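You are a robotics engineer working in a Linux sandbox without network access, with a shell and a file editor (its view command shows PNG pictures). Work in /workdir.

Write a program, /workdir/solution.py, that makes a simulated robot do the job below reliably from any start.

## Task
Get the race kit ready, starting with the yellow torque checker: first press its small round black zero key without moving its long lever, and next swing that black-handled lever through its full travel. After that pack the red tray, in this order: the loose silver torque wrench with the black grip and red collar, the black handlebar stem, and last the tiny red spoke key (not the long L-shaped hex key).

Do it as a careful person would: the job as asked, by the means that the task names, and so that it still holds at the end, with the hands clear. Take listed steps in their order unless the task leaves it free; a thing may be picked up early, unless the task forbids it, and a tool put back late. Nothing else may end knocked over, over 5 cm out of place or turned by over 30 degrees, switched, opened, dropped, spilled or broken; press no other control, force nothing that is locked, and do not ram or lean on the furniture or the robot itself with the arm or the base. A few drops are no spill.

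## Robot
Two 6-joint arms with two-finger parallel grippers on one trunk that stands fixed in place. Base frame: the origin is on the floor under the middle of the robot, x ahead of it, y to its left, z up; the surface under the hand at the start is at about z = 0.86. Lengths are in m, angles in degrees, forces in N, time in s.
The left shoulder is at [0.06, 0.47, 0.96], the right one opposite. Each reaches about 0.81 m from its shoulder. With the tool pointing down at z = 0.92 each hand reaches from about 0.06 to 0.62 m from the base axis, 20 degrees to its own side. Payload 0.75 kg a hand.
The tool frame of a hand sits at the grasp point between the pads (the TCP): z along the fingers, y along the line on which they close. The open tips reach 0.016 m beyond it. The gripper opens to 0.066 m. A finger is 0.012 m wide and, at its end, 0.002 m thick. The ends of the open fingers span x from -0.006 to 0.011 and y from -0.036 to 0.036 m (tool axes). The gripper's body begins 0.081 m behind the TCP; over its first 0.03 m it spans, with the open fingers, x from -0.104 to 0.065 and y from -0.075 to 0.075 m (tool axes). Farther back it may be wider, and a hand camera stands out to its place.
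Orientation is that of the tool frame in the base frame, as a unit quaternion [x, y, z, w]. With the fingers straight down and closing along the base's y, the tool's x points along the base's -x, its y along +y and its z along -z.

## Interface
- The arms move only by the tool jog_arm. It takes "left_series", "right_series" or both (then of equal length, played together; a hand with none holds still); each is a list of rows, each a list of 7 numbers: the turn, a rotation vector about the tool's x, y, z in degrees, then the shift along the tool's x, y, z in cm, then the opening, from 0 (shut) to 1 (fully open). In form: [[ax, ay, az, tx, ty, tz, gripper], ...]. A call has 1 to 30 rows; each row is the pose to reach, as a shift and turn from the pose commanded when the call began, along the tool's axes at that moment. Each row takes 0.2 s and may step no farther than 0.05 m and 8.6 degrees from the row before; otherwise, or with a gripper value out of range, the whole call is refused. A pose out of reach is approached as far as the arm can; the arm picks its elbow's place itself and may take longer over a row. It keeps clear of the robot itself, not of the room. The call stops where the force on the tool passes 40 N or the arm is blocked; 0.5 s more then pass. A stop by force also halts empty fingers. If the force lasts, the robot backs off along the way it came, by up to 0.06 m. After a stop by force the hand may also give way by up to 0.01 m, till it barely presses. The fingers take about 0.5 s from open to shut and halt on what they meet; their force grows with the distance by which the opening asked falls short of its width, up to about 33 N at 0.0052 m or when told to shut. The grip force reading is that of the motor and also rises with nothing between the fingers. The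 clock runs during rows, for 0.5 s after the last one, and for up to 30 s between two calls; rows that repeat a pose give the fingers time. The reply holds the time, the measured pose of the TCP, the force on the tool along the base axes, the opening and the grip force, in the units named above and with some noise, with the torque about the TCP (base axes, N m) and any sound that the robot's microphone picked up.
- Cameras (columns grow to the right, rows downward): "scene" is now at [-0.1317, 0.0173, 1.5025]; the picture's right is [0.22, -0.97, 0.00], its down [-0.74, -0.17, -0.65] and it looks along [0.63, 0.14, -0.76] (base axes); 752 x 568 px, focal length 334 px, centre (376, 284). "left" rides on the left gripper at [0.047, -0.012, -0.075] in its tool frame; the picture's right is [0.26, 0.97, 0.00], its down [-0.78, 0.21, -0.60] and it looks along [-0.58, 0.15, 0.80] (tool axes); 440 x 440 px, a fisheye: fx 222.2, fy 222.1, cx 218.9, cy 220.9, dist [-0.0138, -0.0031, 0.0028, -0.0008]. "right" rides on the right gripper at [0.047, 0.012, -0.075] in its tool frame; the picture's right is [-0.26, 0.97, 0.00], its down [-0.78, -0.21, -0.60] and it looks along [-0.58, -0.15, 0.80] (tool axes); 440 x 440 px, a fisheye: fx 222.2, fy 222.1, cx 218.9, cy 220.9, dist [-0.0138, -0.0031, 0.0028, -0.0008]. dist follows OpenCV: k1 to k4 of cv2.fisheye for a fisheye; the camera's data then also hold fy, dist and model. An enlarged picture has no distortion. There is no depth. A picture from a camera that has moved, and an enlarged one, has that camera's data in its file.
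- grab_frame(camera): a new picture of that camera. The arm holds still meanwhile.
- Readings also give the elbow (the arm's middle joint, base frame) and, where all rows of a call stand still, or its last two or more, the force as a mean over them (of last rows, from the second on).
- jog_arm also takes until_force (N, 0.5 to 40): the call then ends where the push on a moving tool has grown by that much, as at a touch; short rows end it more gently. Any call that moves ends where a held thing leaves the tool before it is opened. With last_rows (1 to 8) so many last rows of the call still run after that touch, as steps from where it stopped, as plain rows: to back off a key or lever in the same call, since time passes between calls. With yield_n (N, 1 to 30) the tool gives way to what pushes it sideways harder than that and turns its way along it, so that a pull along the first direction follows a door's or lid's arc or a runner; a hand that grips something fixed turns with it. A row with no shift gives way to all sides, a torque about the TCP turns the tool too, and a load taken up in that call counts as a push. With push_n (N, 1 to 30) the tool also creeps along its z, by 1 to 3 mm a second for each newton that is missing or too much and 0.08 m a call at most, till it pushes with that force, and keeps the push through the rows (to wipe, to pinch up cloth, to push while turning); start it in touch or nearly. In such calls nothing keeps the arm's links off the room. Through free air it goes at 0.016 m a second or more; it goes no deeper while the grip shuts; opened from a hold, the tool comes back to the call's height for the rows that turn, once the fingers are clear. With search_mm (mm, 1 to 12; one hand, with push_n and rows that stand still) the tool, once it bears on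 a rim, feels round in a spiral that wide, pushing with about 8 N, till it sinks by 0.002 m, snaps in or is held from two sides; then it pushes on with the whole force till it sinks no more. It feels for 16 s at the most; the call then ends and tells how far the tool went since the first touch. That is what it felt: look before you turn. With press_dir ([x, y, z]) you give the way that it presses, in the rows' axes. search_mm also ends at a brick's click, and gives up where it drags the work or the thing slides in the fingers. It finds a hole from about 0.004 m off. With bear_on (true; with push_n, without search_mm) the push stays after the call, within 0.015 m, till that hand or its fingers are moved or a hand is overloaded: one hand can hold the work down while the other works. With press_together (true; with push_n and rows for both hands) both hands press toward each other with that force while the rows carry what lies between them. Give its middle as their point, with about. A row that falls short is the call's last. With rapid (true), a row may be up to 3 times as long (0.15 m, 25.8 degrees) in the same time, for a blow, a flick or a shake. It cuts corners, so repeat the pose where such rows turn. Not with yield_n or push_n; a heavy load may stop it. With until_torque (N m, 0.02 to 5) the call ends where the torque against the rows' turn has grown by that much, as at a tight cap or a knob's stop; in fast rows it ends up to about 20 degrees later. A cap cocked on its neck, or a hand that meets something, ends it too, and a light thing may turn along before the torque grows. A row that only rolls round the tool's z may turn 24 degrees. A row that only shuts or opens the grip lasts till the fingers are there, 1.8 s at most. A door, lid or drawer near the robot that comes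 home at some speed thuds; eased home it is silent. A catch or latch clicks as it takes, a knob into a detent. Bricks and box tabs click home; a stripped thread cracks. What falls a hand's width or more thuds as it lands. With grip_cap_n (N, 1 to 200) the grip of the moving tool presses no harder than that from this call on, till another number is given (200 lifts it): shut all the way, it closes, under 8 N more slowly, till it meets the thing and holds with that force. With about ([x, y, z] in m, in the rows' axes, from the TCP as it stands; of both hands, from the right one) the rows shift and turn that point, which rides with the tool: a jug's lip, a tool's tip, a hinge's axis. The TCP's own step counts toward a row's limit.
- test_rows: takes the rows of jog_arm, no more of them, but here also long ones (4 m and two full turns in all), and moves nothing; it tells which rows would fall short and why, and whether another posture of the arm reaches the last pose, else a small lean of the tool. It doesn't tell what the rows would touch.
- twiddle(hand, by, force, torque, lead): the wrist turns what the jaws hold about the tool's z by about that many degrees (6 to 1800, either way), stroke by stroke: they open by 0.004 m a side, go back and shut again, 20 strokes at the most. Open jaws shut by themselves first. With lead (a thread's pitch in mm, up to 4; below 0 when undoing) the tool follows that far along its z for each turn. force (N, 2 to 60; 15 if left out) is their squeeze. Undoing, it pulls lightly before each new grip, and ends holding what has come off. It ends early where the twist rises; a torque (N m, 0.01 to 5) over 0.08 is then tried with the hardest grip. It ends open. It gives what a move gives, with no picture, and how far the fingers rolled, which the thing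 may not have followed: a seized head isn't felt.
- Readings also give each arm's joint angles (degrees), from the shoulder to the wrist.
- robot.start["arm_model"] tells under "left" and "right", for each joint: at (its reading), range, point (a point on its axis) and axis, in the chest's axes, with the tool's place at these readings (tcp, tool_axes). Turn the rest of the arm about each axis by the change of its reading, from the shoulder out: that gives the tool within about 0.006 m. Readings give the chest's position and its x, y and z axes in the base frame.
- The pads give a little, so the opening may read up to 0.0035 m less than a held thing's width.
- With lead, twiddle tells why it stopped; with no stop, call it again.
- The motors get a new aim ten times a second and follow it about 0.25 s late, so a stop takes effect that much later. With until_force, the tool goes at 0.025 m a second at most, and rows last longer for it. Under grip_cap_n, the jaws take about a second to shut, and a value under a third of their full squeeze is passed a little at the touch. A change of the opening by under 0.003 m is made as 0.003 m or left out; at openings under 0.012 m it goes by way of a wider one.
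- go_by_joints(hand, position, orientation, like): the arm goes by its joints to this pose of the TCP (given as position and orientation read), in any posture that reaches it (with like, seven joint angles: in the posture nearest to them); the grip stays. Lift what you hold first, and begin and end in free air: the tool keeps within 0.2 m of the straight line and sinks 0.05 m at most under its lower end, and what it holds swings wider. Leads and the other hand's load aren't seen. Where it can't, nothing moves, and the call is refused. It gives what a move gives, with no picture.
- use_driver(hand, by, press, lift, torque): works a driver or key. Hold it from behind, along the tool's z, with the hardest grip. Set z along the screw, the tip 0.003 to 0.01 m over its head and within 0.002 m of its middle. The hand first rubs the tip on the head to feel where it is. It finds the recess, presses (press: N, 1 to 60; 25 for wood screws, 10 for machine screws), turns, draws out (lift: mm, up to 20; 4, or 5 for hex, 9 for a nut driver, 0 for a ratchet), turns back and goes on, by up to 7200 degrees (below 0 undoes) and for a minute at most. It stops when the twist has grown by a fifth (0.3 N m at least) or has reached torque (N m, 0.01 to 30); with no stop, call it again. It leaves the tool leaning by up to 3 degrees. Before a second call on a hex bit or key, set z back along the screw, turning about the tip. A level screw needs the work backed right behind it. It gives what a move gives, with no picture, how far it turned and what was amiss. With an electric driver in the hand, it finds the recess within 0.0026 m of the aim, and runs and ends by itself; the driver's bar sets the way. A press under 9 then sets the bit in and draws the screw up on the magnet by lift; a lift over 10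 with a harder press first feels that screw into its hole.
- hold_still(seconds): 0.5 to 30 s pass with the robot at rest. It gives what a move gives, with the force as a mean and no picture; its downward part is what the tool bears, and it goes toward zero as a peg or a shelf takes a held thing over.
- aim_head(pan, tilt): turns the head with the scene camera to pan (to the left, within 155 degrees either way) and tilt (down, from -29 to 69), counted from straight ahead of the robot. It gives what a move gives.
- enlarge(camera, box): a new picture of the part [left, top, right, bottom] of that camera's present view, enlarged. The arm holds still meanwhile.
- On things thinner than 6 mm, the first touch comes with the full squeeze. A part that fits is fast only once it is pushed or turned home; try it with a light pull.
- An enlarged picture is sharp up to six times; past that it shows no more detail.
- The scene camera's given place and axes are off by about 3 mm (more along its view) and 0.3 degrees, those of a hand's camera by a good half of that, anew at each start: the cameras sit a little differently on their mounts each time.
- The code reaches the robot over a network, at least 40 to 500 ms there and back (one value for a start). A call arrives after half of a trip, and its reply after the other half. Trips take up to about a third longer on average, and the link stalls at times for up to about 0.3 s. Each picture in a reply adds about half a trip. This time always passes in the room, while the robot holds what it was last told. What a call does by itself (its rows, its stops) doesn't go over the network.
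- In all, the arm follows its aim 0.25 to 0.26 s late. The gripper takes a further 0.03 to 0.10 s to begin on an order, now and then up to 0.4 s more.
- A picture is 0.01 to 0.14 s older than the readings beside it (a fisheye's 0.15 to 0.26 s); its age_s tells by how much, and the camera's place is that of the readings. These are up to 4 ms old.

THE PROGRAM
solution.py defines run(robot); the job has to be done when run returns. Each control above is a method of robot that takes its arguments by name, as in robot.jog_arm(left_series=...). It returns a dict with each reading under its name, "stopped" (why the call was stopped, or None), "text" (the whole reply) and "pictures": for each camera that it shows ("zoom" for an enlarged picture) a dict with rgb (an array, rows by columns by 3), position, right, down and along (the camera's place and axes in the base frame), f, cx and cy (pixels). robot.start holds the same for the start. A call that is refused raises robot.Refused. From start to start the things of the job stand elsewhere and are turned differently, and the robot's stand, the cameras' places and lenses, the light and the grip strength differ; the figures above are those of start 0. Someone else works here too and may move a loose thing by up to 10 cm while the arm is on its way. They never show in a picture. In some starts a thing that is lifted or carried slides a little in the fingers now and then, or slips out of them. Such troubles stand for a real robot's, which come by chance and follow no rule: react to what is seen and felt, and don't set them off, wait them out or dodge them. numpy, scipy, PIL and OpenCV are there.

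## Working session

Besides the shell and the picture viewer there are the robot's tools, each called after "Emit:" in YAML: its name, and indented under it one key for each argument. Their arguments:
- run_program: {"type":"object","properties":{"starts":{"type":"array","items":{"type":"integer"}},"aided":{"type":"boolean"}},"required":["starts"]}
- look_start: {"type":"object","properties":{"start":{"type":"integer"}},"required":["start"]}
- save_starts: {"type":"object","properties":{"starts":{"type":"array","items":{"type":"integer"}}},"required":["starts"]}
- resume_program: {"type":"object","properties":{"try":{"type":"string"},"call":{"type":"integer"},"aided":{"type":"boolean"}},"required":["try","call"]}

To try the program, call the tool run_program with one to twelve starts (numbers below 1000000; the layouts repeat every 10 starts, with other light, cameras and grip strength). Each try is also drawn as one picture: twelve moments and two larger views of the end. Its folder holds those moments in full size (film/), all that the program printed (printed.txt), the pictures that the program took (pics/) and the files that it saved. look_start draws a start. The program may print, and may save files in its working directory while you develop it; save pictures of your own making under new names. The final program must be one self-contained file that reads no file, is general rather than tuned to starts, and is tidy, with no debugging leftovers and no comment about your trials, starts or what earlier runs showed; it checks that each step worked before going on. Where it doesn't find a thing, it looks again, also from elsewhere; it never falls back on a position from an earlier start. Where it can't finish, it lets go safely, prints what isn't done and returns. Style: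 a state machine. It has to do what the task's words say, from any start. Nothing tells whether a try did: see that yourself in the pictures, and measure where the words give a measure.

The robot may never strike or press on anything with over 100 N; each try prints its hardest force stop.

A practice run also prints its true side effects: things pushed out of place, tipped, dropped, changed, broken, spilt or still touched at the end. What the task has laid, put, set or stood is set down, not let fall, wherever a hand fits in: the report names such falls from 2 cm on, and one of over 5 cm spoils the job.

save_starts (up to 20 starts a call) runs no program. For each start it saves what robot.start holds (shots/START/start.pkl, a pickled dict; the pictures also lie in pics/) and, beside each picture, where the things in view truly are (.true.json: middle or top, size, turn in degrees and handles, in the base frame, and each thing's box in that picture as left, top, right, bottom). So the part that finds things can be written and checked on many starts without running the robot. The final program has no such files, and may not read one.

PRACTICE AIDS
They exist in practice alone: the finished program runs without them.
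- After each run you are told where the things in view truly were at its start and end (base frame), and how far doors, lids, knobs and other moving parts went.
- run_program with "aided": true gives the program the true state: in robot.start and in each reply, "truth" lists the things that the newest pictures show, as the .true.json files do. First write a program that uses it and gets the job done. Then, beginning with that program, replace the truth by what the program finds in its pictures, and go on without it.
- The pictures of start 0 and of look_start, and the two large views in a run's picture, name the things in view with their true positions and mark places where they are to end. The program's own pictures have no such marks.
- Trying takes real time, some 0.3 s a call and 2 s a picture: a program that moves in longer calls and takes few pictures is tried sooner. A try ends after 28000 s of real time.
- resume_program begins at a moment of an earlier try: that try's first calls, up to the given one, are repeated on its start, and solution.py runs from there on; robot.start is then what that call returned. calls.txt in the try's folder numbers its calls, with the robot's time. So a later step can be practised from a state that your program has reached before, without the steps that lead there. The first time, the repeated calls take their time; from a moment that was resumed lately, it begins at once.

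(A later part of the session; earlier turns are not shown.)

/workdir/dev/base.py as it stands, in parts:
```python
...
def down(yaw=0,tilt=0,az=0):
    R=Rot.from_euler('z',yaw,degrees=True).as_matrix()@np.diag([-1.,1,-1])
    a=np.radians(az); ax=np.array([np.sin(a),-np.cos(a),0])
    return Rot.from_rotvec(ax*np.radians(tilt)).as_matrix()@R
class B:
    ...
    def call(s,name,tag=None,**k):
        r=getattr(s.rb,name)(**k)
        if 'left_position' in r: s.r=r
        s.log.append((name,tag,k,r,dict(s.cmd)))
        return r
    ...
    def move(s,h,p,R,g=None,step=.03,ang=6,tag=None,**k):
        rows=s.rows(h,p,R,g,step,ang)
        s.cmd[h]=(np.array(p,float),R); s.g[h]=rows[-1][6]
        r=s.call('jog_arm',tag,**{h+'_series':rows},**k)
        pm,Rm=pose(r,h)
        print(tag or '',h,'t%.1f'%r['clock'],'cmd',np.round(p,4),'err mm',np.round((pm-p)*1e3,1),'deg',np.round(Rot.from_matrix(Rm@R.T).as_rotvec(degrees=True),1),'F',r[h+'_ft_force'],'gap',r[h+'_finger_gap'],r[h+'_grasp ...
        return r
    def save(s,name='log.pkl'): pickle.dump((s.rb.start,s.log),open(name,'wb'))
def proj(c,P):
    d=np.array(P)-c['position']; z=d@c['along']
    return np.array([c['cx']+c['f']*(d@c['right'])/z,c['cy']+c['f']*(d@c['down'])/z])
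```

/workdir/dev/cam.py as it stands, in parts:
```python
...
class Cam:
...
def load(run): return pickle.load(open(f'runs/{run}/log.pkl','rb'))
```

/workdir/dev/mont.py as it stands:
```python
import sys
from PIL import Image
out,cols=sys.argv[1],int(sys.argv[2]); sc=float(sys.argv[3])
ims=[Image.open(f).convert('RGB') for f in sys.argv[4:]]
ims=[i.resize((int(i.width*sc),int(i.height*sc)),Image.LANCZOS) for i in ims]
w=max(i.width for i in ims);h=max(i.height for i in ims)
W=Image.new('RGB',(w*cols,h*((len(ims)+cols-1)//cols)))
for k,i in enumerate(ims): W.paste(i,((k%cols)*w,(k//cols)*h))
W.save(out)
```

View /workdir/view/a.png

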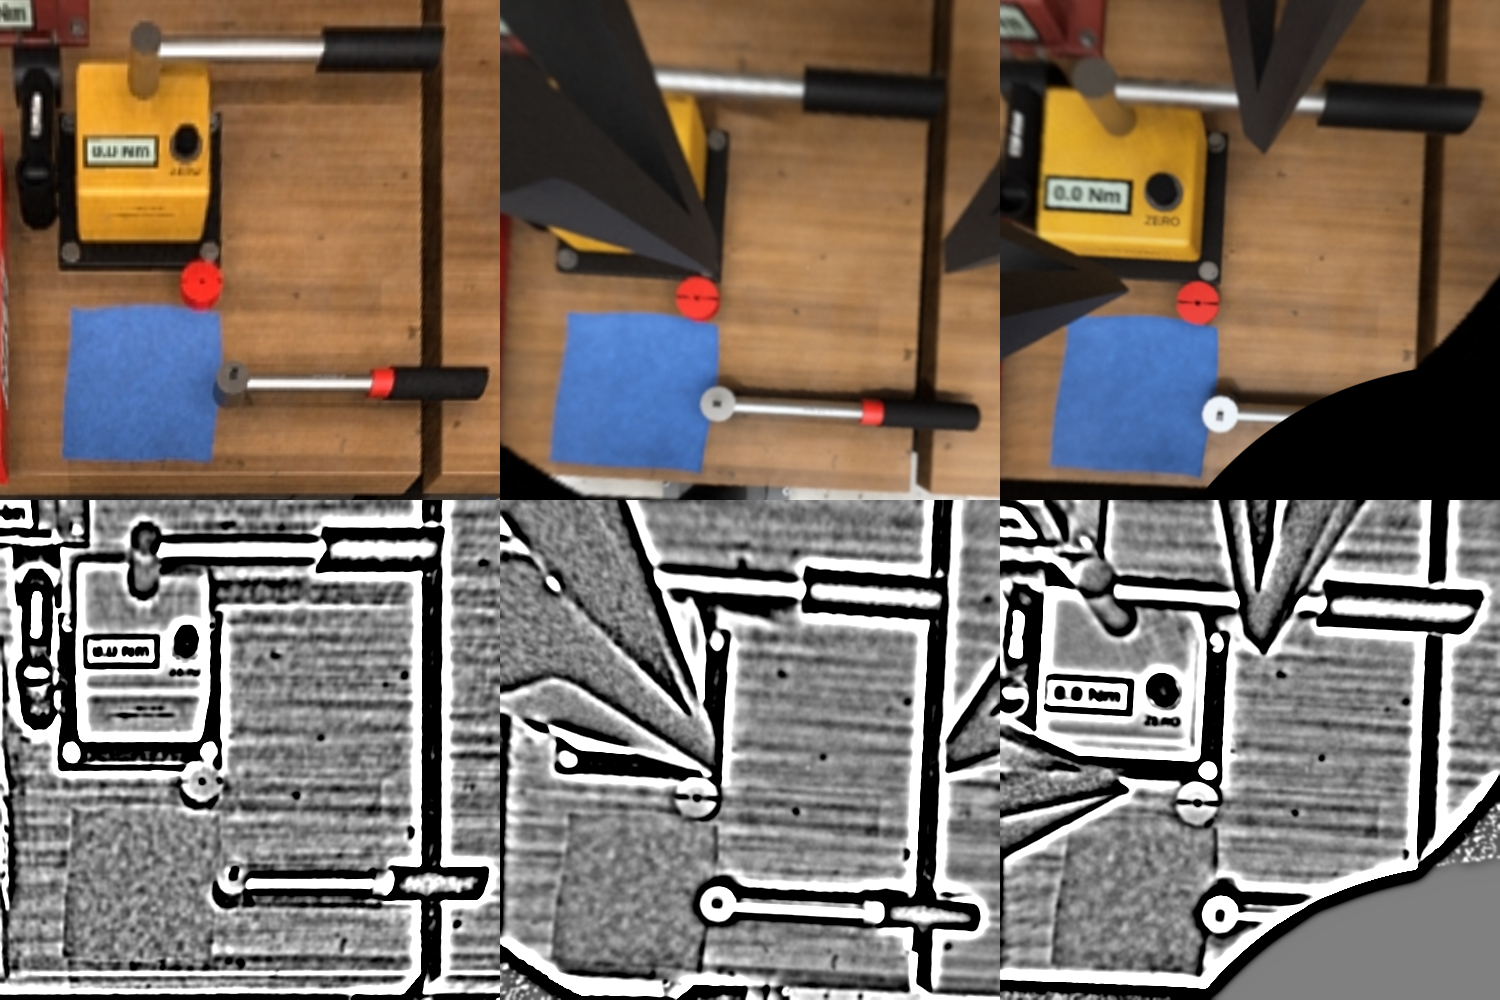

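```bash
cd /workdir; cat dev/base.py > solution.py; cat >> solution.py <<'E'
def run(robot):
    b=B(robot)
    b.move('right',[.22,-.5,1.15],down(0)); b.move('left',[.22,.5,1.15],down(0))
    b.call('aim_head',pan=0,tilt=48)
    c=b.call('grab_frame','scene',camera='scene')['pictures']['scene']
    for y in(-.3,0,.3):
        uv=np.array([proj(c,[x,y+dy,.86]) for x in(.2,.75) for dy in(-.15,.15)])
        lo,hi=uv.min(0),uv.max(0)
        b.call('enlarge','tile',camera='scene',box=[int(lo[0]),int(lo[1]),int(hi[0]),int(hi[1])])
    for h,s in(('right',1),('left',-1)):
        P=[([.35,-.25,1.08],0,0,0),([.35,-.2,.98],0,0,0),([.35,-.2,.98],60,0,0),([.35,-.2,.98],110,0,0),([.35,-.2,.98],-40,0,0),([.32,-.25,.95],-40,0,0),
           ([.3,-.3,.93],20,0,0),([.3,-.1,1.0],50,0,0),([.3,0,1.0],60,10,60),([.3,.12,1.0],60,25,65),([.47,-.08,1.03],45,15,45),([.52,.04,1.03],0,28,45),([.52,.04,1.03],90,28,45),([.5,-.24,1.03],0,0,0),([.35,-.25,1.08],0,0,0)]
        for p,yaw,t,az in P:
            b.move(h,[p[0],s*p[1],p[2]],down(s*yaw,t,s*az))
            b.call('hold_still',seconds=.5)
            b.call('grab_frame','hand',camera=h)
        b.move(h,[.22,-.5*s,1.15],down(0))
    b.save()
E
```

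```text
(no output)
```

Emit:
run_program:
  starts: [4,8,1]

```text
start 4: the program ran to its end; ended at 150 s after 99 calls; force stops 1, the hardest at 44 N; side effects: truing wheel is still touched; picture: runs/003_start4/film.png
truly, at the start (base frame, m): torque checker zero key middle [0.48, -0.078, 0.925], slid to -0.0 (shut 0.0, open 0.004); torque checker lever middle [0.535, -0.168, 0.945], turned to 0.0 degrees (shut 0.0, open 30.0); torque wrench middle [0.3, -0.241, 0.876], turned 90.0 degrees; race tray top [0.36, 0.2, 0.864], turned 0.0 degrees; stem middle [0.535, 0.059, 0.88], turned 0.0 degrees; spoke key middle [0.4, -0.1, 0.867], turned 0.0 degrees; microfibre cloth middle [0.308, -0.043, 0.861], its own corners [[0.235, 0.036, 0.861], [0.231, -0.111, 0.863], [0.378, -0.119, 0.861], [0.382, 0.028, 0.863]], 100% lying open; brake pad middle [0.55, 0.46, 0.862], turned -90.0 degrees; red race tray middle [0.36, 0.2, 0.885], turned 0.0 degrees; hex key middle [0.571, 0.315, 0.869], turned -80.0 degrees; brake pad middle [0.6, 0.51, 0.862], turned -60.0 degrees
truly, at the end (base frame, m): torque checker zero key middle [0.48, -0.078, 0.925], slid to -0.0 (shut 0.0, open 0.004); torque checker lever middle [0.535, -0.168, 0.945], turned to 0.0 degrees (shut 0.0, open 30.0); torque wrench middle [0.3, -0.241, 0.876], turned 90.0 degrees; race tray top [0.36, 0.2, 0.864], turned 0.0 degrees; stem middle [0.535, 0.059, 0.88], turned 0.0 degrees; spoke key middle [0.4, -0.1, 0.867], turned 0.0 degrees; thickness gauge plunger middle [0.775, 0.38, 1.059], slid to -0.0 (shut 0.0, open 0.045); brake pad middle [0.55, 0.46, 0.862], turned -90.0 degrees; hex key middle [0.571, 0.315, 0.869], turned -80.0 degrees; brake pad middle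 [0.6, 0.51, 0.862], turned -60.0 degrees; scale tare key middle [0.724, 0.575, 0.91], slid to -0.0 (shut 0.0, open 0.004); chain whip middle [0.924, -0.554, 1.195], turned -88.0 degrees; clamped wheel middle [0.5, -0.76, 1.27], turned to 3.2 degrees (shut 0.0, open 360.0); parts scale pan middle [0.83, 0.64, 0.918], slid to 0.0 (shut -0.001, open 0.009); red race tray middle [0.36, 0.2, 0.885], turned 0.0 degrees; hex key middle [0.94, 0.48, 1.305], turned -179.0 degrees
truly, parts that move: torque checker zero key slides from 0 (shut) to 4 (open) mm: -0 at the start, -0 to -0 on the way, -0 at the end; torque checker lever turns from 0 (shut) to 30 (open) degrees: 0 at the start, 0 to 0 on the way, 0 at the end; clamped wheel turns from 0 (shut) to 360 (open) degrees: 0 at the start, 0 to 3.9 on the way, 3.2 at the end; chains drawer slides from 0 (shut) to 470 (open) mm: 0 at the start, 0 to 0 on the way, 0 at the end; thickness gauge plunger slides from 0 (shut) to 45 (open) mm: -0 at the start, -0 to -0 on the way, -0 at the end; cassettes drawer slides from 0 (shut) to 470 (open) mm: 0 at the start, 0 to 0 on the way, 0 at the end; scale tare key slides from 0 (shut) to 4 (open) mm: -0 at the start, -0 to -0 on the way, -0 at the end; parts scale pan slides from -1 (shut) to 9 (open) mm: 0 at the start, 0 to 0 on the way, 0 at the end
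0.5  -0.24  1.03] err mm [41.7 66.5 31.1] deg [ -8.3 -11.4  63.1] F [-5.0, -2.6, 0.0] gap 0.0659 0.0 None []
 right t74.9 cmd [ 0.35 -0.25  1.08] err mm [126.1 -59.6   8.3] deg [-8.1 -9.8 62.7] F [15.3, 7.4, 7.6] gap 0.0659 0.0 None []
 right t78.9 cmd [ 0.22 -0.5   1.15] err mm [309.5 111.9  10.3] deg [ -5.6 -12.   62.9] F [6.6, 2.9, 12.7] gap 0.0659 0.1 stopped in row 7 (right hand): the force on the tool passed its limit at 44 N (the readings are from after the stop); the commanded pose is now the measured one []
 left t81.8 cmd [0.35 0.25 1.08] err mm [-2.5  3.5 -3.7] deg [ 0.7  0.3 -0.1] F [-10.6, 8.8, -5.7] gap 0.0659 0.1 None []
 left t85.4 cmd [0.35 0.2  0.98] err mm [2.6 1.  2.7] deg [ 0.2 -0.5 -0.1] F [2.1, -1.0, 6.5] gap 0.0659 0.1 None []
 left t90.2 cmd [0.35 0.2  0.98] err mm [ 2.  -0.2 -1.4] deg [ 0.4 -0.4  0.4] F [-0.2, 0.8, 4.4] gap 0.0659 0.0 None []
 left t94.8 cmd [0.35 0.2  0.98] err mm [ 1.7  0.3 -2.6] deg [ 0.5 -0.2  0.4] F [-4.2, 3.7, 0.8] gap 0.0659 0.0 None []
 left t102.6 cmd [0.35 0.2  0.98] err mm [ 1.5  0.  -3. ] deg [ 0.7 -0.2 -0.4] F [-2.0, 1.5, 0.6] gap 0.0659 0.0 None []
 left t106.0 cmd [0.32 0.25 0.95] err mm [ 1.6 -1.2 -7.6] deg [ 1.5  0.9 -0. ] F [11.9, -10.4, 0.7] gap 0.0659 0.0 None []
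 left t110.9 cmd [0.3  0.3  0.93] err mm [ 1.8 -1.9 -6.3] deg [1.2 0.7 0.2] F [11.8, -9.9, -0.1] gap 0.0659 0.0 None []
 left t115.3 cmd [0.3 0.1 1. ] err mm [ 2.2  2.9 -4. ] deg [ 0.6 -0.3  0.5] F [-9.7, 14.2, -6.2] gap 0.0659 0.0 None []
 left t118.9 cmd [0.3 0.  1. ] err mm [ 1.8  2.9 -6.2] deg [1.2 0.2 0.5] F [-9.0, 18.7, -6.9] gap 0.0659 0.2 None []
 left t122.6 cmd [ 0.3  -0.12  1.  ] err mm [  2.6   2.4 -10.3] deg [1.2 0.  0.2] F [-12.1, 30.0, -9.8] gap 0.0659 0.0 None []
 left t127.2 cmd [0.47 0.08 1.03] err mm [  1.6  -3.6 -19. ] deg [ 1.6  1.  -0.1] F [-8.8, 9.0, -8.7] gap 0.0659 0.1 None []
 left t130.8 cmd [ 0.52 -0.04  1.03] err mm [-26.9  66.9  -7.2] deg [ 12.3  -1.2 -23.5] F [-6.5, 7.0, -0.2] gap 0.0659 0.2 None []
 left t136.6 cmd [ 0.52 -0.04  1.03] err mm [-26.2  66.   -5.7] deg [ 11.9  -1.6 -23. ] F [-2.1, 1.1, 2.2] gap 0.0659 0.0 None []
 left t141.3 cmd [0.5  0.24 1.03] err mm [ 41.9 -67.6  26.7] deg [  9.2 -10.9 -63.3] F [-8.5, 4.9, -1.8] gap 0.0659 0.1 None []
 left t145.3 cmd [0.35 0.25 1.08] err mm [127.9  57.4   5.7] deg [  9.1  -9.4 -62.8] F [18.0, -9.5, 8.3] gap 0.0659 0.1 None []
 left t149.5 cmd [0.22 0.5  1.15] err mm [340.5 -52.7  13.4] deg [  8.7 -10.6 -62.7] F [-8.9, -0.9, -4.5] gap 0.0659 0.1 None []

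start 8: the program ran to its end; ended at 119 s after 99 calls; force stops 0; side effects: none; picture: runs/003_start8/film.png
truly, at the start (base frame, m): torque checker zero key middle [0.53, -0.128, 0.925], slid to -0.0 (shut 0.0, open 0.004); torque checker lever middle [0.585, -0.218, 0.945], turned to 0.0 degrees (shut 0.0, open 30.0); torque wrench middle [0.342, -0.248, 0.876], turned 100.0 degrees; race tray top [0.382, 0.146, 0.864], turned 92.0 degrees; stem middle [0.595, 0.059, 0.88], turned 120.0 degrees; spoke key middle [0.532, -0.229, 0.866], turned -40.0 degrees; microfibre cloth middle [0.358, -0.093, 0.861], its own corners [[0.285, -0.014, 0.861], [0.281, -0.161, 0.864], [0.428, -0.169, 0.861], [0.432, -0.022, 0.863]], 100% lying open; brake pad middle [0.6, 0.41, 0.862], turned -90.0 degrees; red race tray middle [0.382, 0.146, 0.885], turned 92.0 degrees
truly, at the end (base frame, m): torque checker zero key middle [0.53, -0.128, 0.925], slid to -0.0 (shut 0.0, open 0.004); torque checker lever middle [0.585, -0.218, 0.945], turned to 0.0 degrees (shut 0.0, open 30.0); torque wrench middle [0.342, -0.248, 0.876], turned 100.0 degrees; race tray top [0.382, 0.146, 0.864], turned 92.0 degrees; stem middle [0.595, 0.059, 0.88], turned 120.0 degrees; spoke key middle [0.532, -0.229, 0.866], turned -40.0 degrees; thickness gauge plunger middle [0.825, 0.33, 1.059], slid to -0.0 (shut 0.0, open 0.045); brake pad middle [0.6, 0.41, 0.862], turned -90.0 degrees; brake pad middle [0.65, 0.46, 0.862], turned -60.0 degrees; hex key middle [0.621, 0.265, 0.869], turned -80.0 degrees; scale tare key middle [0.774, 0.525, 0.91], slid to -0.0 (shut 0.0, open 0.004); clamped wheel middle [0.55, -0.81, 1.27], turned to 0.0 degrees (shut 0.0, open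 360.0); chain whip middle [0.974, -0.604, 1.195], turned -88.0 degrees; parts scale pan middle [0.88, 0.59, 0.918], slid to 0.0 (shut -0.001, open 0.009)
truly, parts that move: torque checker zero key slides from 0 (shut) to 4 (open) mm: -0 at the start, -0 to -0 on the way, -0 at the end; torque checker lever turns from 0 (shut) to 30 (open) degrees: 0 at the start, 0 to 0 on the way, 0 at the end; chains drawer slides from 0 (shut) to 470 (open) mm: 0 at the start, 0 to 0 on the way, 0 at the end; clamped wheel turns from 0 (shut) to 360 (open) degrees: 0 at the start, 0 to 0 on the way, 0 at the end; cassettes drawer slides from 0 (shut) to 470 (open) mm: 0 at the start, 0 to 0 on the way, 0 at the end; thickness gauge plunger slides from 0 (shut) to 45 (open) mm: -0 at the start, -0 to -0 on the way, -0 at the end; scale tare key slides from 0 (shut) to 4 (open) mm: -0 at the start, -0 to -0 on the way, -0 at the end; parts scale pan slides from -1 (shut) to 9 (open) mm: 0 at the start, 0 to 0 on the way, 0 at the end
 0.1 None []
 right t52.1 cmd [0.52 0.04 1.03] err mm [-26.9 -68.2   2.5] deg [-11.3  -1.7  23.1] F [0.8, 0.4, 2.9] gap 0.0659 0.2 None []
 right t55.8 cmd [ 0.5  -0.24  1.03] err mm [40.  74.6 30.7] deg [ -8.4 -12.2  66.4] F [-10.7, -5.8, -3.6] gap 0.0659 0.1 None []
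 right t59.0 cmd [ 0.35 -0.25  1.08] err mm [132.3 -54.8   5.7] deg [ -8.3 -10.6  66.1] F [15.9, 7.9, 7.3] gap 0.0659 0.1 None []
 right t62.1 cmd [ 0.22 -0.5   1.15] err mm [345.   67.3  10.3] deg [ -8.  -12.   65.8] F [-10.2, 0.3, -5.4] gap 0.0659 0.1 None []
 left t64.7 cmd [0.35 0.25 1.08] err mm [-4.2  3.6 -0.8] deg [0.7 0.2 0. ] F [-11.4, 8.6, -8.1] gap 0.0659 0.0 None []
 left t67.4 cmd [0.35 0.2  0.98] err mm [1.3 2.1 4.4] deg [ 0.1 -0.5  0. ] F [1.8, -2.7, 7.0] gap 0.0659 0.1 None []
 left t71.2 cmd [0.35 0.2  0.98] err mm [0.7 0.7 0.2] deg [ 0.4 -0.4  0.4] F [1.2, -1.1, 5.6] gap 0.0659 0.2 None []
 left t74.9 cmd [0.35 0.2  0.98] err mm [ 0.6  0.7 -0.5] deg [ 0.4 -0.3  0.5] F [-6.8, 6.8, -2.2] gap 0.0659 0.0 None []
 left t81.7 cmd [0.35 0.2  0.98] err mm [ 0.3  0.6 -0.8] deg [ 0.6 -0.4 -0.2] F [-3.8, 2.6, 0.9] gap 0.0659 0.1 None []
 left t84.2 cmd [0.32 0.25 0.95] err mm [ 2.5 -2.  -6.3] deg [ 1.5  0.7 -0. ] F [12.0, -11.4, 1.4] gap 0.0659 0.0 None []
 left t88.2 cmd [0.3  0.3  0.93] err mm [-0.2  0.1 -4.7] deg [1.  0.6 0.3] F [11.3, -10.5, 1.6] gap 0.0659 0.0 None []
 left t91.7 cmd [0.3 0.1 1. ] err mm [-0.3  2.4 -3.2] deg [ 0.6 -0.3  0.5] F [-10.8, 15.8, -7.7] gap 0.0659 0.1 None []
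 left t94.5 cmd [0.3 0.  1. ] err mm [-0.4  4.3 -4.4] deg [1.  0.2 0.2] F [-9.3, 19.4, -4.9] gap 0.0659 0.0 None []
 left t97.4 cmd [ 0.3  -0.12  1.  ] err mm [ 0.2  2.9 -7.7] deg [ 1.2 -0.2  0.1] F [-12.9, 32.6, -10.5] gap 0.0659 0.0 None []
 left t101.0 cmd [0.47 0.08 1.03] err mm [ -2.3  -2.7 -28.9] deg [ 2.3  1.7 -0.1] F [-1.6, 0.1, -9.5] gap 0.0659 0.0 None []
 left t103.9 cmd [ 0.52 -0.04  1.03] err mm [-26.8  67.1  -4.3] deg [ 12.   -1.5 -22.9] F [1.3, 0.9, 2.6] gap 0.0659 0.1 None []
 left t108.9 cmd [ 0.52 -0.04  1.03] err mm [-27.9  66.4  -4.3] deg [ 11.8  -1.4 -22.9] F [-0.9, -0.5, 2.6] gap 0.0659 0.2 None []
 left t112.7 cmd [0.5  0.24 1.03] err mm [ 40.8 -68.5  28.2] deg [  9.1 -11.1 -63. ] F [-12.9, 9.1, -4.1] gap 0.0659 0.0 None []
 left t116.0 cmd [0.35 0.25 1.08] err mm [127.1  56.4   3.9] deg [  8.8  -9.7 -62.7] F [18.6, -10.1, 9.2] gap 0.0659 0.1 None []
 left t119.2 cmd [0.22 0.5  1.15] err mm [340.2 -49.5  17.3] deg [  8.7 -11.5 -62.4] F [-9.2, 1.1, -3.5] gap 0.0659 0.1 None []

start 1: the program ran to its end; ended at 138 s after 99 calls; force stops 1, the hardest at 40 N; side effects: truing wheel is still touched; picture: runs/003_start1/film.png
truly, at the start (base frame, m): torque checker zero key middle [0.48, -0.078, 0.925], slid to -0.0 (shut 0.0, open 0.004); torque checker lever middle [0.535, -0.168, 0.945], turned to 0.0 degrees (shut 0.0, open 30.0); torque wrench middle [0.327, -0.153, 0.876], turned 102.0 degrees; race tray top [0.36, 0.2, 0.864], turned 0.0 degrees; stem middle [0.535, 0.059, 0.88], turned 0.0 degrees; spoke key middle [0.405, -0.187, 0.866], turned 45.0 degrees; red race tray middle [0.36, 0.2, 0.885], turned 0.0 degrees; microfibre cloth middle [0.308, -0.043, 0.861], its own corners [[0.235, 0.036,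 0.861], [0.231, -0.111, 0.863], [0.378, -0.119, 0.861], [0.382, 0.028, 0.863]], 100% lying open
truly, at the end (base frame, m): torque checker zero key middle [0.48, -0.078, 0.925], slid to -0.0 (shut 0.0, open 0.004); torque checker lever middle [0.535, -0.168, 0.945], turned to 0.0 degrees (shut 0.0, open 30.0); torque wrench middle [0.327, -0.153, 0.876], turned 102.0 degrees; race tray top [0.36, 0.2, 0.864], turned 0.0 degrees; stem middle [0.535, 0.059, 0.88], turned 0.0 degrees; spoke key middle [0.405, -0.187, 0.866], turned 45.0 degrees; clamped wheel middle [0.5, -0.76, 1.27], turned to 4.3 degrees (shut 0.0, open 360.0); chain whip middle [0.924, -0.554, 1.195], turned -88.0 degrees; red race tray middle [0.36, 0.2, 0.885], turned 0.0 degrees; water pump pliers middle [0.92, -0.161, 1.138], turned -93.0 degrees
truly, parts that move: torque checker zero key slides from 0 (shut) to 4 (open) mm: -0 at the start, -0 to -0 on the way, -0 at the end; torque checker lever turns from 0 (shut) to 30 (open) degrees: 0 at the start, 0 to 0 on the way, 0 at the end; clamped wheel turns from 0 (shut) to 360 (open) degrees: 0 at the start, 0 to 4.3 on the way, 4.3 at the end; chains drawer slides from 0 (shut) to 470 (open) mm: 0 at the start, 0 to 0 on the way, 0 at the end; thickness gauge plunger slides from 0 (shut) to 45 (open) mm: -0 at the start, -0 to -0 on the way, -0 at the end; cassettes drawer slides from 0 (shut) to 470 (open) mm: 0 at the start, 0 to 0 on the way, 0 at the end; scale tare key slides from 0 (shut) to 4 (open) mm: -0 at the start, -0 to -0 on the way, -0 at the end
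 gap 0.0661 0.1 None []
 right t66.6 cmd [ 0.5  -0.24  1.03] err mm [41.  58.1 31.2] deg [ -8.2 -10.3  60.1] F [-13.8, -10.4, -5.5] gap 0.0661 0.1 None []
 right t70.2 cmd [ 0.35 -0.25  1.08] err mm [119.7 -64.2   7.2] deg [-8.3 -9.2 59.5] F [16.7, 7.0, 7.7] gap 0.0661 0.0 None []
 right t74.0 cmd [ 0.22 -0.5   1.15] err mm [304.8 118.5  10.5] deg [ -5.6 -11.5  64. ] F [14.3, 3.9, 14.7] gap 0.0661 0.1 stopped in row 7 (right hand): the force on the tool passed its limit at 40 N (the readings are from after the stop); the commanded pose is now the measured one []
 left t76.7 cmd [0.35 0.25 1.08] err mm [0.1 2.6 2.1] deg [-0.3  0.3  0.1] F [-9.7, 7.7, -6.8] gap 0.0661 0.0 None []
 left t79.8 cmd [0.35 0.2  0.98] err mm [2.8 2.1 7.8] deg [-0.7 -0.3  0.1] F [0.4, 0.6, 5.2] gap 0.0661 0.0 None []
 left t84.2 cmd [0.35 0.2  0.98] err mm [1.8 0.7 4.9] deg [-0.6 -0.1  0.4] F [-0.3, -0.3, 4.3] gap 0.0661 0.0 None []
 left t88.4 cmd [0.35 0.2  0.98] err mm [1.8 0.8 4.1] deg [-0.6  0.   0.3] F [-2.3, 2.9, 0.9] gap 0.0661 0.1 None []
 left t95.7 cmd [0.35 0.2  0.98] err mm [1.8 0.1 3.2] deg [-0.4  0.2 -0.2] F [-3.9, 3.2, 0.8] gap 0.0661 0.1 None []
 left t98.7 cmd [0.32 0.25 0.95] err mm [ 3.5 -2.  -3.8] deg [0.4 1.1 0.1] F [11.4, -10.5, -0.1] gap 0.0661 0.0 None []
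 left t103.2 cmd [0.3  0.3  0.93] err mm [ 1.4 -2.2 -2. ] deg [0.4 1.1 0.7] F [11.4, -9.2, -0.3] gap 0.0661 0.1 None []
 left t107.2 cmd [0.3 0.1 1. ] err mm [3.  1.5 5.2] deg [-0.3 -0.1  0.7] F [-7.9, 13.6, -4.7] gap 0.0661 0.0 None []
 left t110.3 cmd [0.3 0.  1. ] err mm [2.8 3.  2.4] deg [0.3 0.3 0.4] F [-8.6, 17.0, -4.6] gap 0.0661 0.1 None []
 left t113.8 cmd [ 0.3  -0.12  1.  ] err mm [2.8 0.4 2.5] deg [0.4 0.1 0.1] F [-8.2, 19.9, -4.4] gap 0.0661 0.1 None []
 left t118.0 cmd [0.47 0.08 1.03] err mm [  0.7  -0.8 -25.9] deg [1.5 2.  0.4] F [0.8, -2.3, -7.0] gap 0.0661 0.1 None []
 left t121.1 cmd [ 0.52 -0.04  1.03] err mm [-23.8  69.9   6. ] deg [ 10.6  -2.2 -23.3] F [-5.3, 6.7, 0.3] gap 0.0661 0.0 None []
 left t125.2 cmd [ 0.52 -0.04  1.03] err mm [-26.1  68.4   1.7] deg [-0.9 11.2 15.5] F [-7.0, 6.2, -0.1] gap 0.0661 0.1 None []
 left t130.8 cmd [0.5  0.24 1.03] err mm [-95.   50.2  -2.2] deg [-0.5 12.1 14.5] F [16.4, -7.7, 1.5] gap 0.0661 0.0 None []
 left t134.3 cmd [0.35 0.25 1.08] err mm [-79.6  13.9  31.7] deg [-0.3 11.7 15.3] F [11.0, -9.2, 5.4] gap 0.0661 0.1 None []
 left t138.1 cmd [0.22 0.5  1.15] err mm [-67.1 -94.4  27.3] deg [-1.3 11.4 15.1] F [5.8, -5.8, 6.8] gap 0.0661 0.0 None []
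```

```bash
cd /workdir
cat > dev/t2.py <<'E'
from cam import *
st,log=load('003_start8')
js=[(k,r) for n,t,k,r,c in log if n=='jog_arm']
for k,r in js[12:15]:
    print(len(k['right_series']),r['stopped']); print(r['text']);print([x for x in r if not x.startswith(('left_','right_'))]);print()
E
python3 dev/t2.py
```

```text
9 None
clock: 44.6
left_position: [0.2215, 0.5015, 1.1497]
left_orientation: [-0.002, 1.0, 0.0, -0.003]
left_ft_force: [2.7, 0.2, -0.1]
left_moment: [0.03, -0.05, 0.0]
left_finger_gap: 0.0659
left_grasp_force: 0.2
left_joint angles: [-11.0, -33.3, 0.0, 102.6, -0.1, 111.0, -10.9]
left_elbow: [-0.0531, 0.448, 1.2429]
right_position: [0.4703, -0.0783, 1.0136]
right_orientation: [-0.378, 0.919, 0.045, 0.106]
right_ft_force: [1.3, 1.5, -6.1]
right_moment: [0.26, -0.27, -0.01]
right_finger_gap: 0.0659
right_grasp_force: 0.1
right_joint angles: [43.6, 36.0, 0.0, 46.3, 0.3, 84.5, -1.2]
right_elbow: [0.223, -0.3149, 1.168]
right joints allow a turn about the tool's z of: [170.0, -170.0]
chest position: [-0.0001, 0.0, 0.96]
chest axes: [[1.0, 0.0, 0.0], [0.0, 1.0, 0.0], [0.0, 0.0, 1.0]]
head pan, tilt: [0.1, 48.1]
['stopped', 'text', 'clock', "right joints allow a turn about the tool's z of", 'chest position', 'chest axes', 'head pan, tilt', 'pictures']

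8 None
clock: 47.3
left_position: [0.2214, 0.5015, 1.1497]
left_orientation: [-0.002, 1.0, 0.0, -0.003]
left_ft_force: [2.1, 0.2, 0.3]
left_moment: [-0.03, -0.04, 0.02]
left_finger_gap: 0.0659
left_grasp_force: 0.0
left_joint angles: [-11.0, -33.3, 0.0, 102.6, -0.1, 111.0, -10.9]
left_elbow: [-0.0531, 0.448, 1.2429]
right_position: [0.4933, -0.0309, 1.0296]
right_orientation: [-0.219, 0.96, 0.104, 0.143]
right_ft_force: [-11.0, -12.2, -4.7]
right_moment: [0.16, -0.34, -0.03]
right_finger_gap: 0.0659
right_grasp_force: 0.1
right_joint angles: [45.0, 50.5, 0.0, 17.5, 1.3, 91.7, 19.5]
right_elbow: [0.2511, -0.2799, 1.1048]
right hand out of reach, approached as far as the arm can: row 4 (row 4: the arm is stretched; short by 0.008 m and 3.0 degrees)
right joints allow a turn about the tool's z of: [150.0, -190.0]
chest position: [-0.0001, 0.0, 0.96]
chest axes: [[1.0, 0.0, 0.0], [0.0, 1.0, 0.0], [0.0, 0.0, 1.0]]
head pan, tilt: [0.1, 48.1]
['stopped', 'text', 'clock', 'right hand out of reach, approached as far as the arm can', "right joints allow a turn about the tool's z of", 'chest position', 'chest axes', 'head pan, tilt', 'pictures']

15 None
clock: 52.1
left_position: [0.2213, 0.5014, 1.1498]
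left_orientation: [-0.002, 1.0, 0.0, -0.002]
left_ft_force: [1.3, 0.3, 0.7]
left_moment: [-0.01, -0.04, -0.01]
left_finger_gap: 0.0659
left_grasp_force: 0.0
left_joint angles: [-11.0, -33.3, 0.0, 102.6, -0.1, 111.0, -10.9]
left_elbow: [-0.0531, 0.448, 1.2429]
right_position: [0.4931, -0.0282, 1.0325]
right_orientation: [0.83, -0.528, 0.029, -0.179]
right_ft_force: [0.8, 0.4, 2.9]
right_moment: [0.07, -0.03, 0.01]
right_finger_gap: 0.0659
right_grasp_force: 0.2
right_joint angles: [45.2, 52.5, 0.0, 13.1, 1.1, 93.5, -69.6]
right_elbow: [0.2529, -0.275, 1.0951]
right joints allow a turn about the tool's z of: [240.0, -100.0]
chest position: [-0.0001, 0.0, 0.96]
chest axes: [[1.0, 0.0, 0.0], [0.0, 1.0, 0.0], [0.0, 0.0, 1.0]]
head pan, tilt: [0.1, 48.1]
['stopped', 'text', 'clock', "right joints allow a turn about the tool's z of", 'chest position', 'chest axes', 'head pan, tilt', 'pictures']
```

```bash
cd /workdir; cat > dev/t3.py <<'E'
from cam import *
import glob
# chroma of things in scene and hand pictures
def lc(im):
    f=cv2.GaussianBlur(im.astype(np.float32),(0,0),1.)+6
    L=np.log(f); return np.stack([L[...,0]-L[...,1],L[...,1]-L[...,2],L.mean(-1)],-1)
import json
for s in range(0,20,2):
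    d=pickle.load(open(f'shots/{s}/start.pkl','rb'))
    T={t['name']:t for t in json.load(open(f'shots/{s}/pics/000_scene.true.json'))['things']}
    c=Cam(d['pictures']['scene']); C=lc(c.rgb); k=np.array(T['torque checker zero key']['centre'])
    o=k-[.48,-.078,.925]
    pts={'wood':np.array([.3,.36,.86])+o,'wood2':np.array([.26,-.14,.86])+o,'yel':np.array([.45,-.03,.9])+o,'tray':np.array(T['red race tray']['centre'])-[0,0,.02],'spoke':np.array(T['spoke key']['centre']),'cloth':np.array([.26,0,.862])+o,'plate':np.array([.428,-.03,.866])+o}
    print(s,' '.join(f"{n}{np.round(C[int(round(v)),int(round(u))],2)}" for n,p in pts.items() for u,v in [c.proj(p)]))
# finger masks
for h in('left','right'):
    ims=np.array([pickle.load(open(f'shots/{s}/start.pkl','rb'))['pictures'][h]['rgb'] for s in range(20)]).astype(np.float32)
    save(f'view/{h}_mean.png',np.clip(ims.mean(0)*1.8,0,255).astype(np.uint8))
E
python3 dev/t3.py; python3 dev/mont.py view/a.png 2 1.5 view/left_mean.png view/right_mean.png
```

```text
0 wood[0.35 0.46 4.68] wood2[0.33 0.43 4.51] yel[0.36 1.36 4.65] tray[1.49 0.25 4.27] spoke[1.67 0.34 4.13] cloth[-0.38 -0.42  4.59] plate[0.18 0.11 3.22]
2 wood[0.35 0.49 4.41] wood2[0.3  0.41 4.29] yel[0.33 1.24 4.71] tray[1.52 0.27 4.2 ] spoke[1.66 0.33 4.14] cloth[-0.42 -0.42  4.69] plate[0.18 0.23 3.15]
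4 wood[0.34 0.44 4.78] wood2[0.33 0.4  4.72] yel[0.37 1.23 4.77] tray[1.48 0.27 4.4 ] spoke[1.53 0.24 4.45] cloth[-0.39 -0.44  4.72] plate[0.2  0.22 3.85]
6 wood[0.36 0.46 4.84] wood2[0.34 0.44 4.68] yel[0.39 1.36 4.63] tray[1.43 0.29 4.4 ] spoke[1.56 0.34 4.33] cloth[-0.36 -0.4   4.71] plate[0.24 0.19 3.49]
8 wood[1.33 0.36 4.3 ] wood2[0.31 0.43 4.81] yel[0.33 1.32 4.81] tray[1.42 0.28 4.48] spoke[1.63 0.33 4.23] cloth[-0.35 -0.39  4.89] plate[0.25 0.27 3.47]
10 wood[0.32 0.5  4.66] wood2[0.29 0.45 4.74] yel[0.33 1.38 4.72] tray[1.44 0.3  4.35] spoke[1.49 0.37 4.41] cloth[-0.41 -0.4   4.69] plate[0.16 0.17 3.57]
12 wood[0.35 0.47 4.66] wood2[0.33 0.43 4.4 ] yel[0.37 1.32 4.64] tray[1.52 0.29 4.26] spoke[1.69 0.31 4.01] cloth[-0.38 -0.41  4.72] plate[0.21 0.26 3.31]
14 wood[0.31 0.47 4.73] wood2[0.29 0.44 4.9 ] yel[0.31 1.27 4.77] tray[1.37 0.26 4.47] spoke[1.29 0.23 4.61] cloth[-0.4  -0.4   4.78] plate[0.26 0.31 3.75]
16 wood[0.35 0.46 4.61] wood2[0.33 0.44 4.58] yel[0.39 1.37 4.53] tray[1.5  0.26 4.23] spoke[1.57 0.33 4.21] cloth[-0.39 -0.44  4.5 ] plate[0.26 0.15 3.52]
18 wood[1.04 0.34 4.45] wood2[0.31 0.41 4.65] yel[0.36 1.36 4.66] tray[1.49 0.29 4.3 ] spoke[1.63 0.32 4.13] cloth[-0.39 -0.41  4.67] plate[0.25 0.29 3.05]
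```

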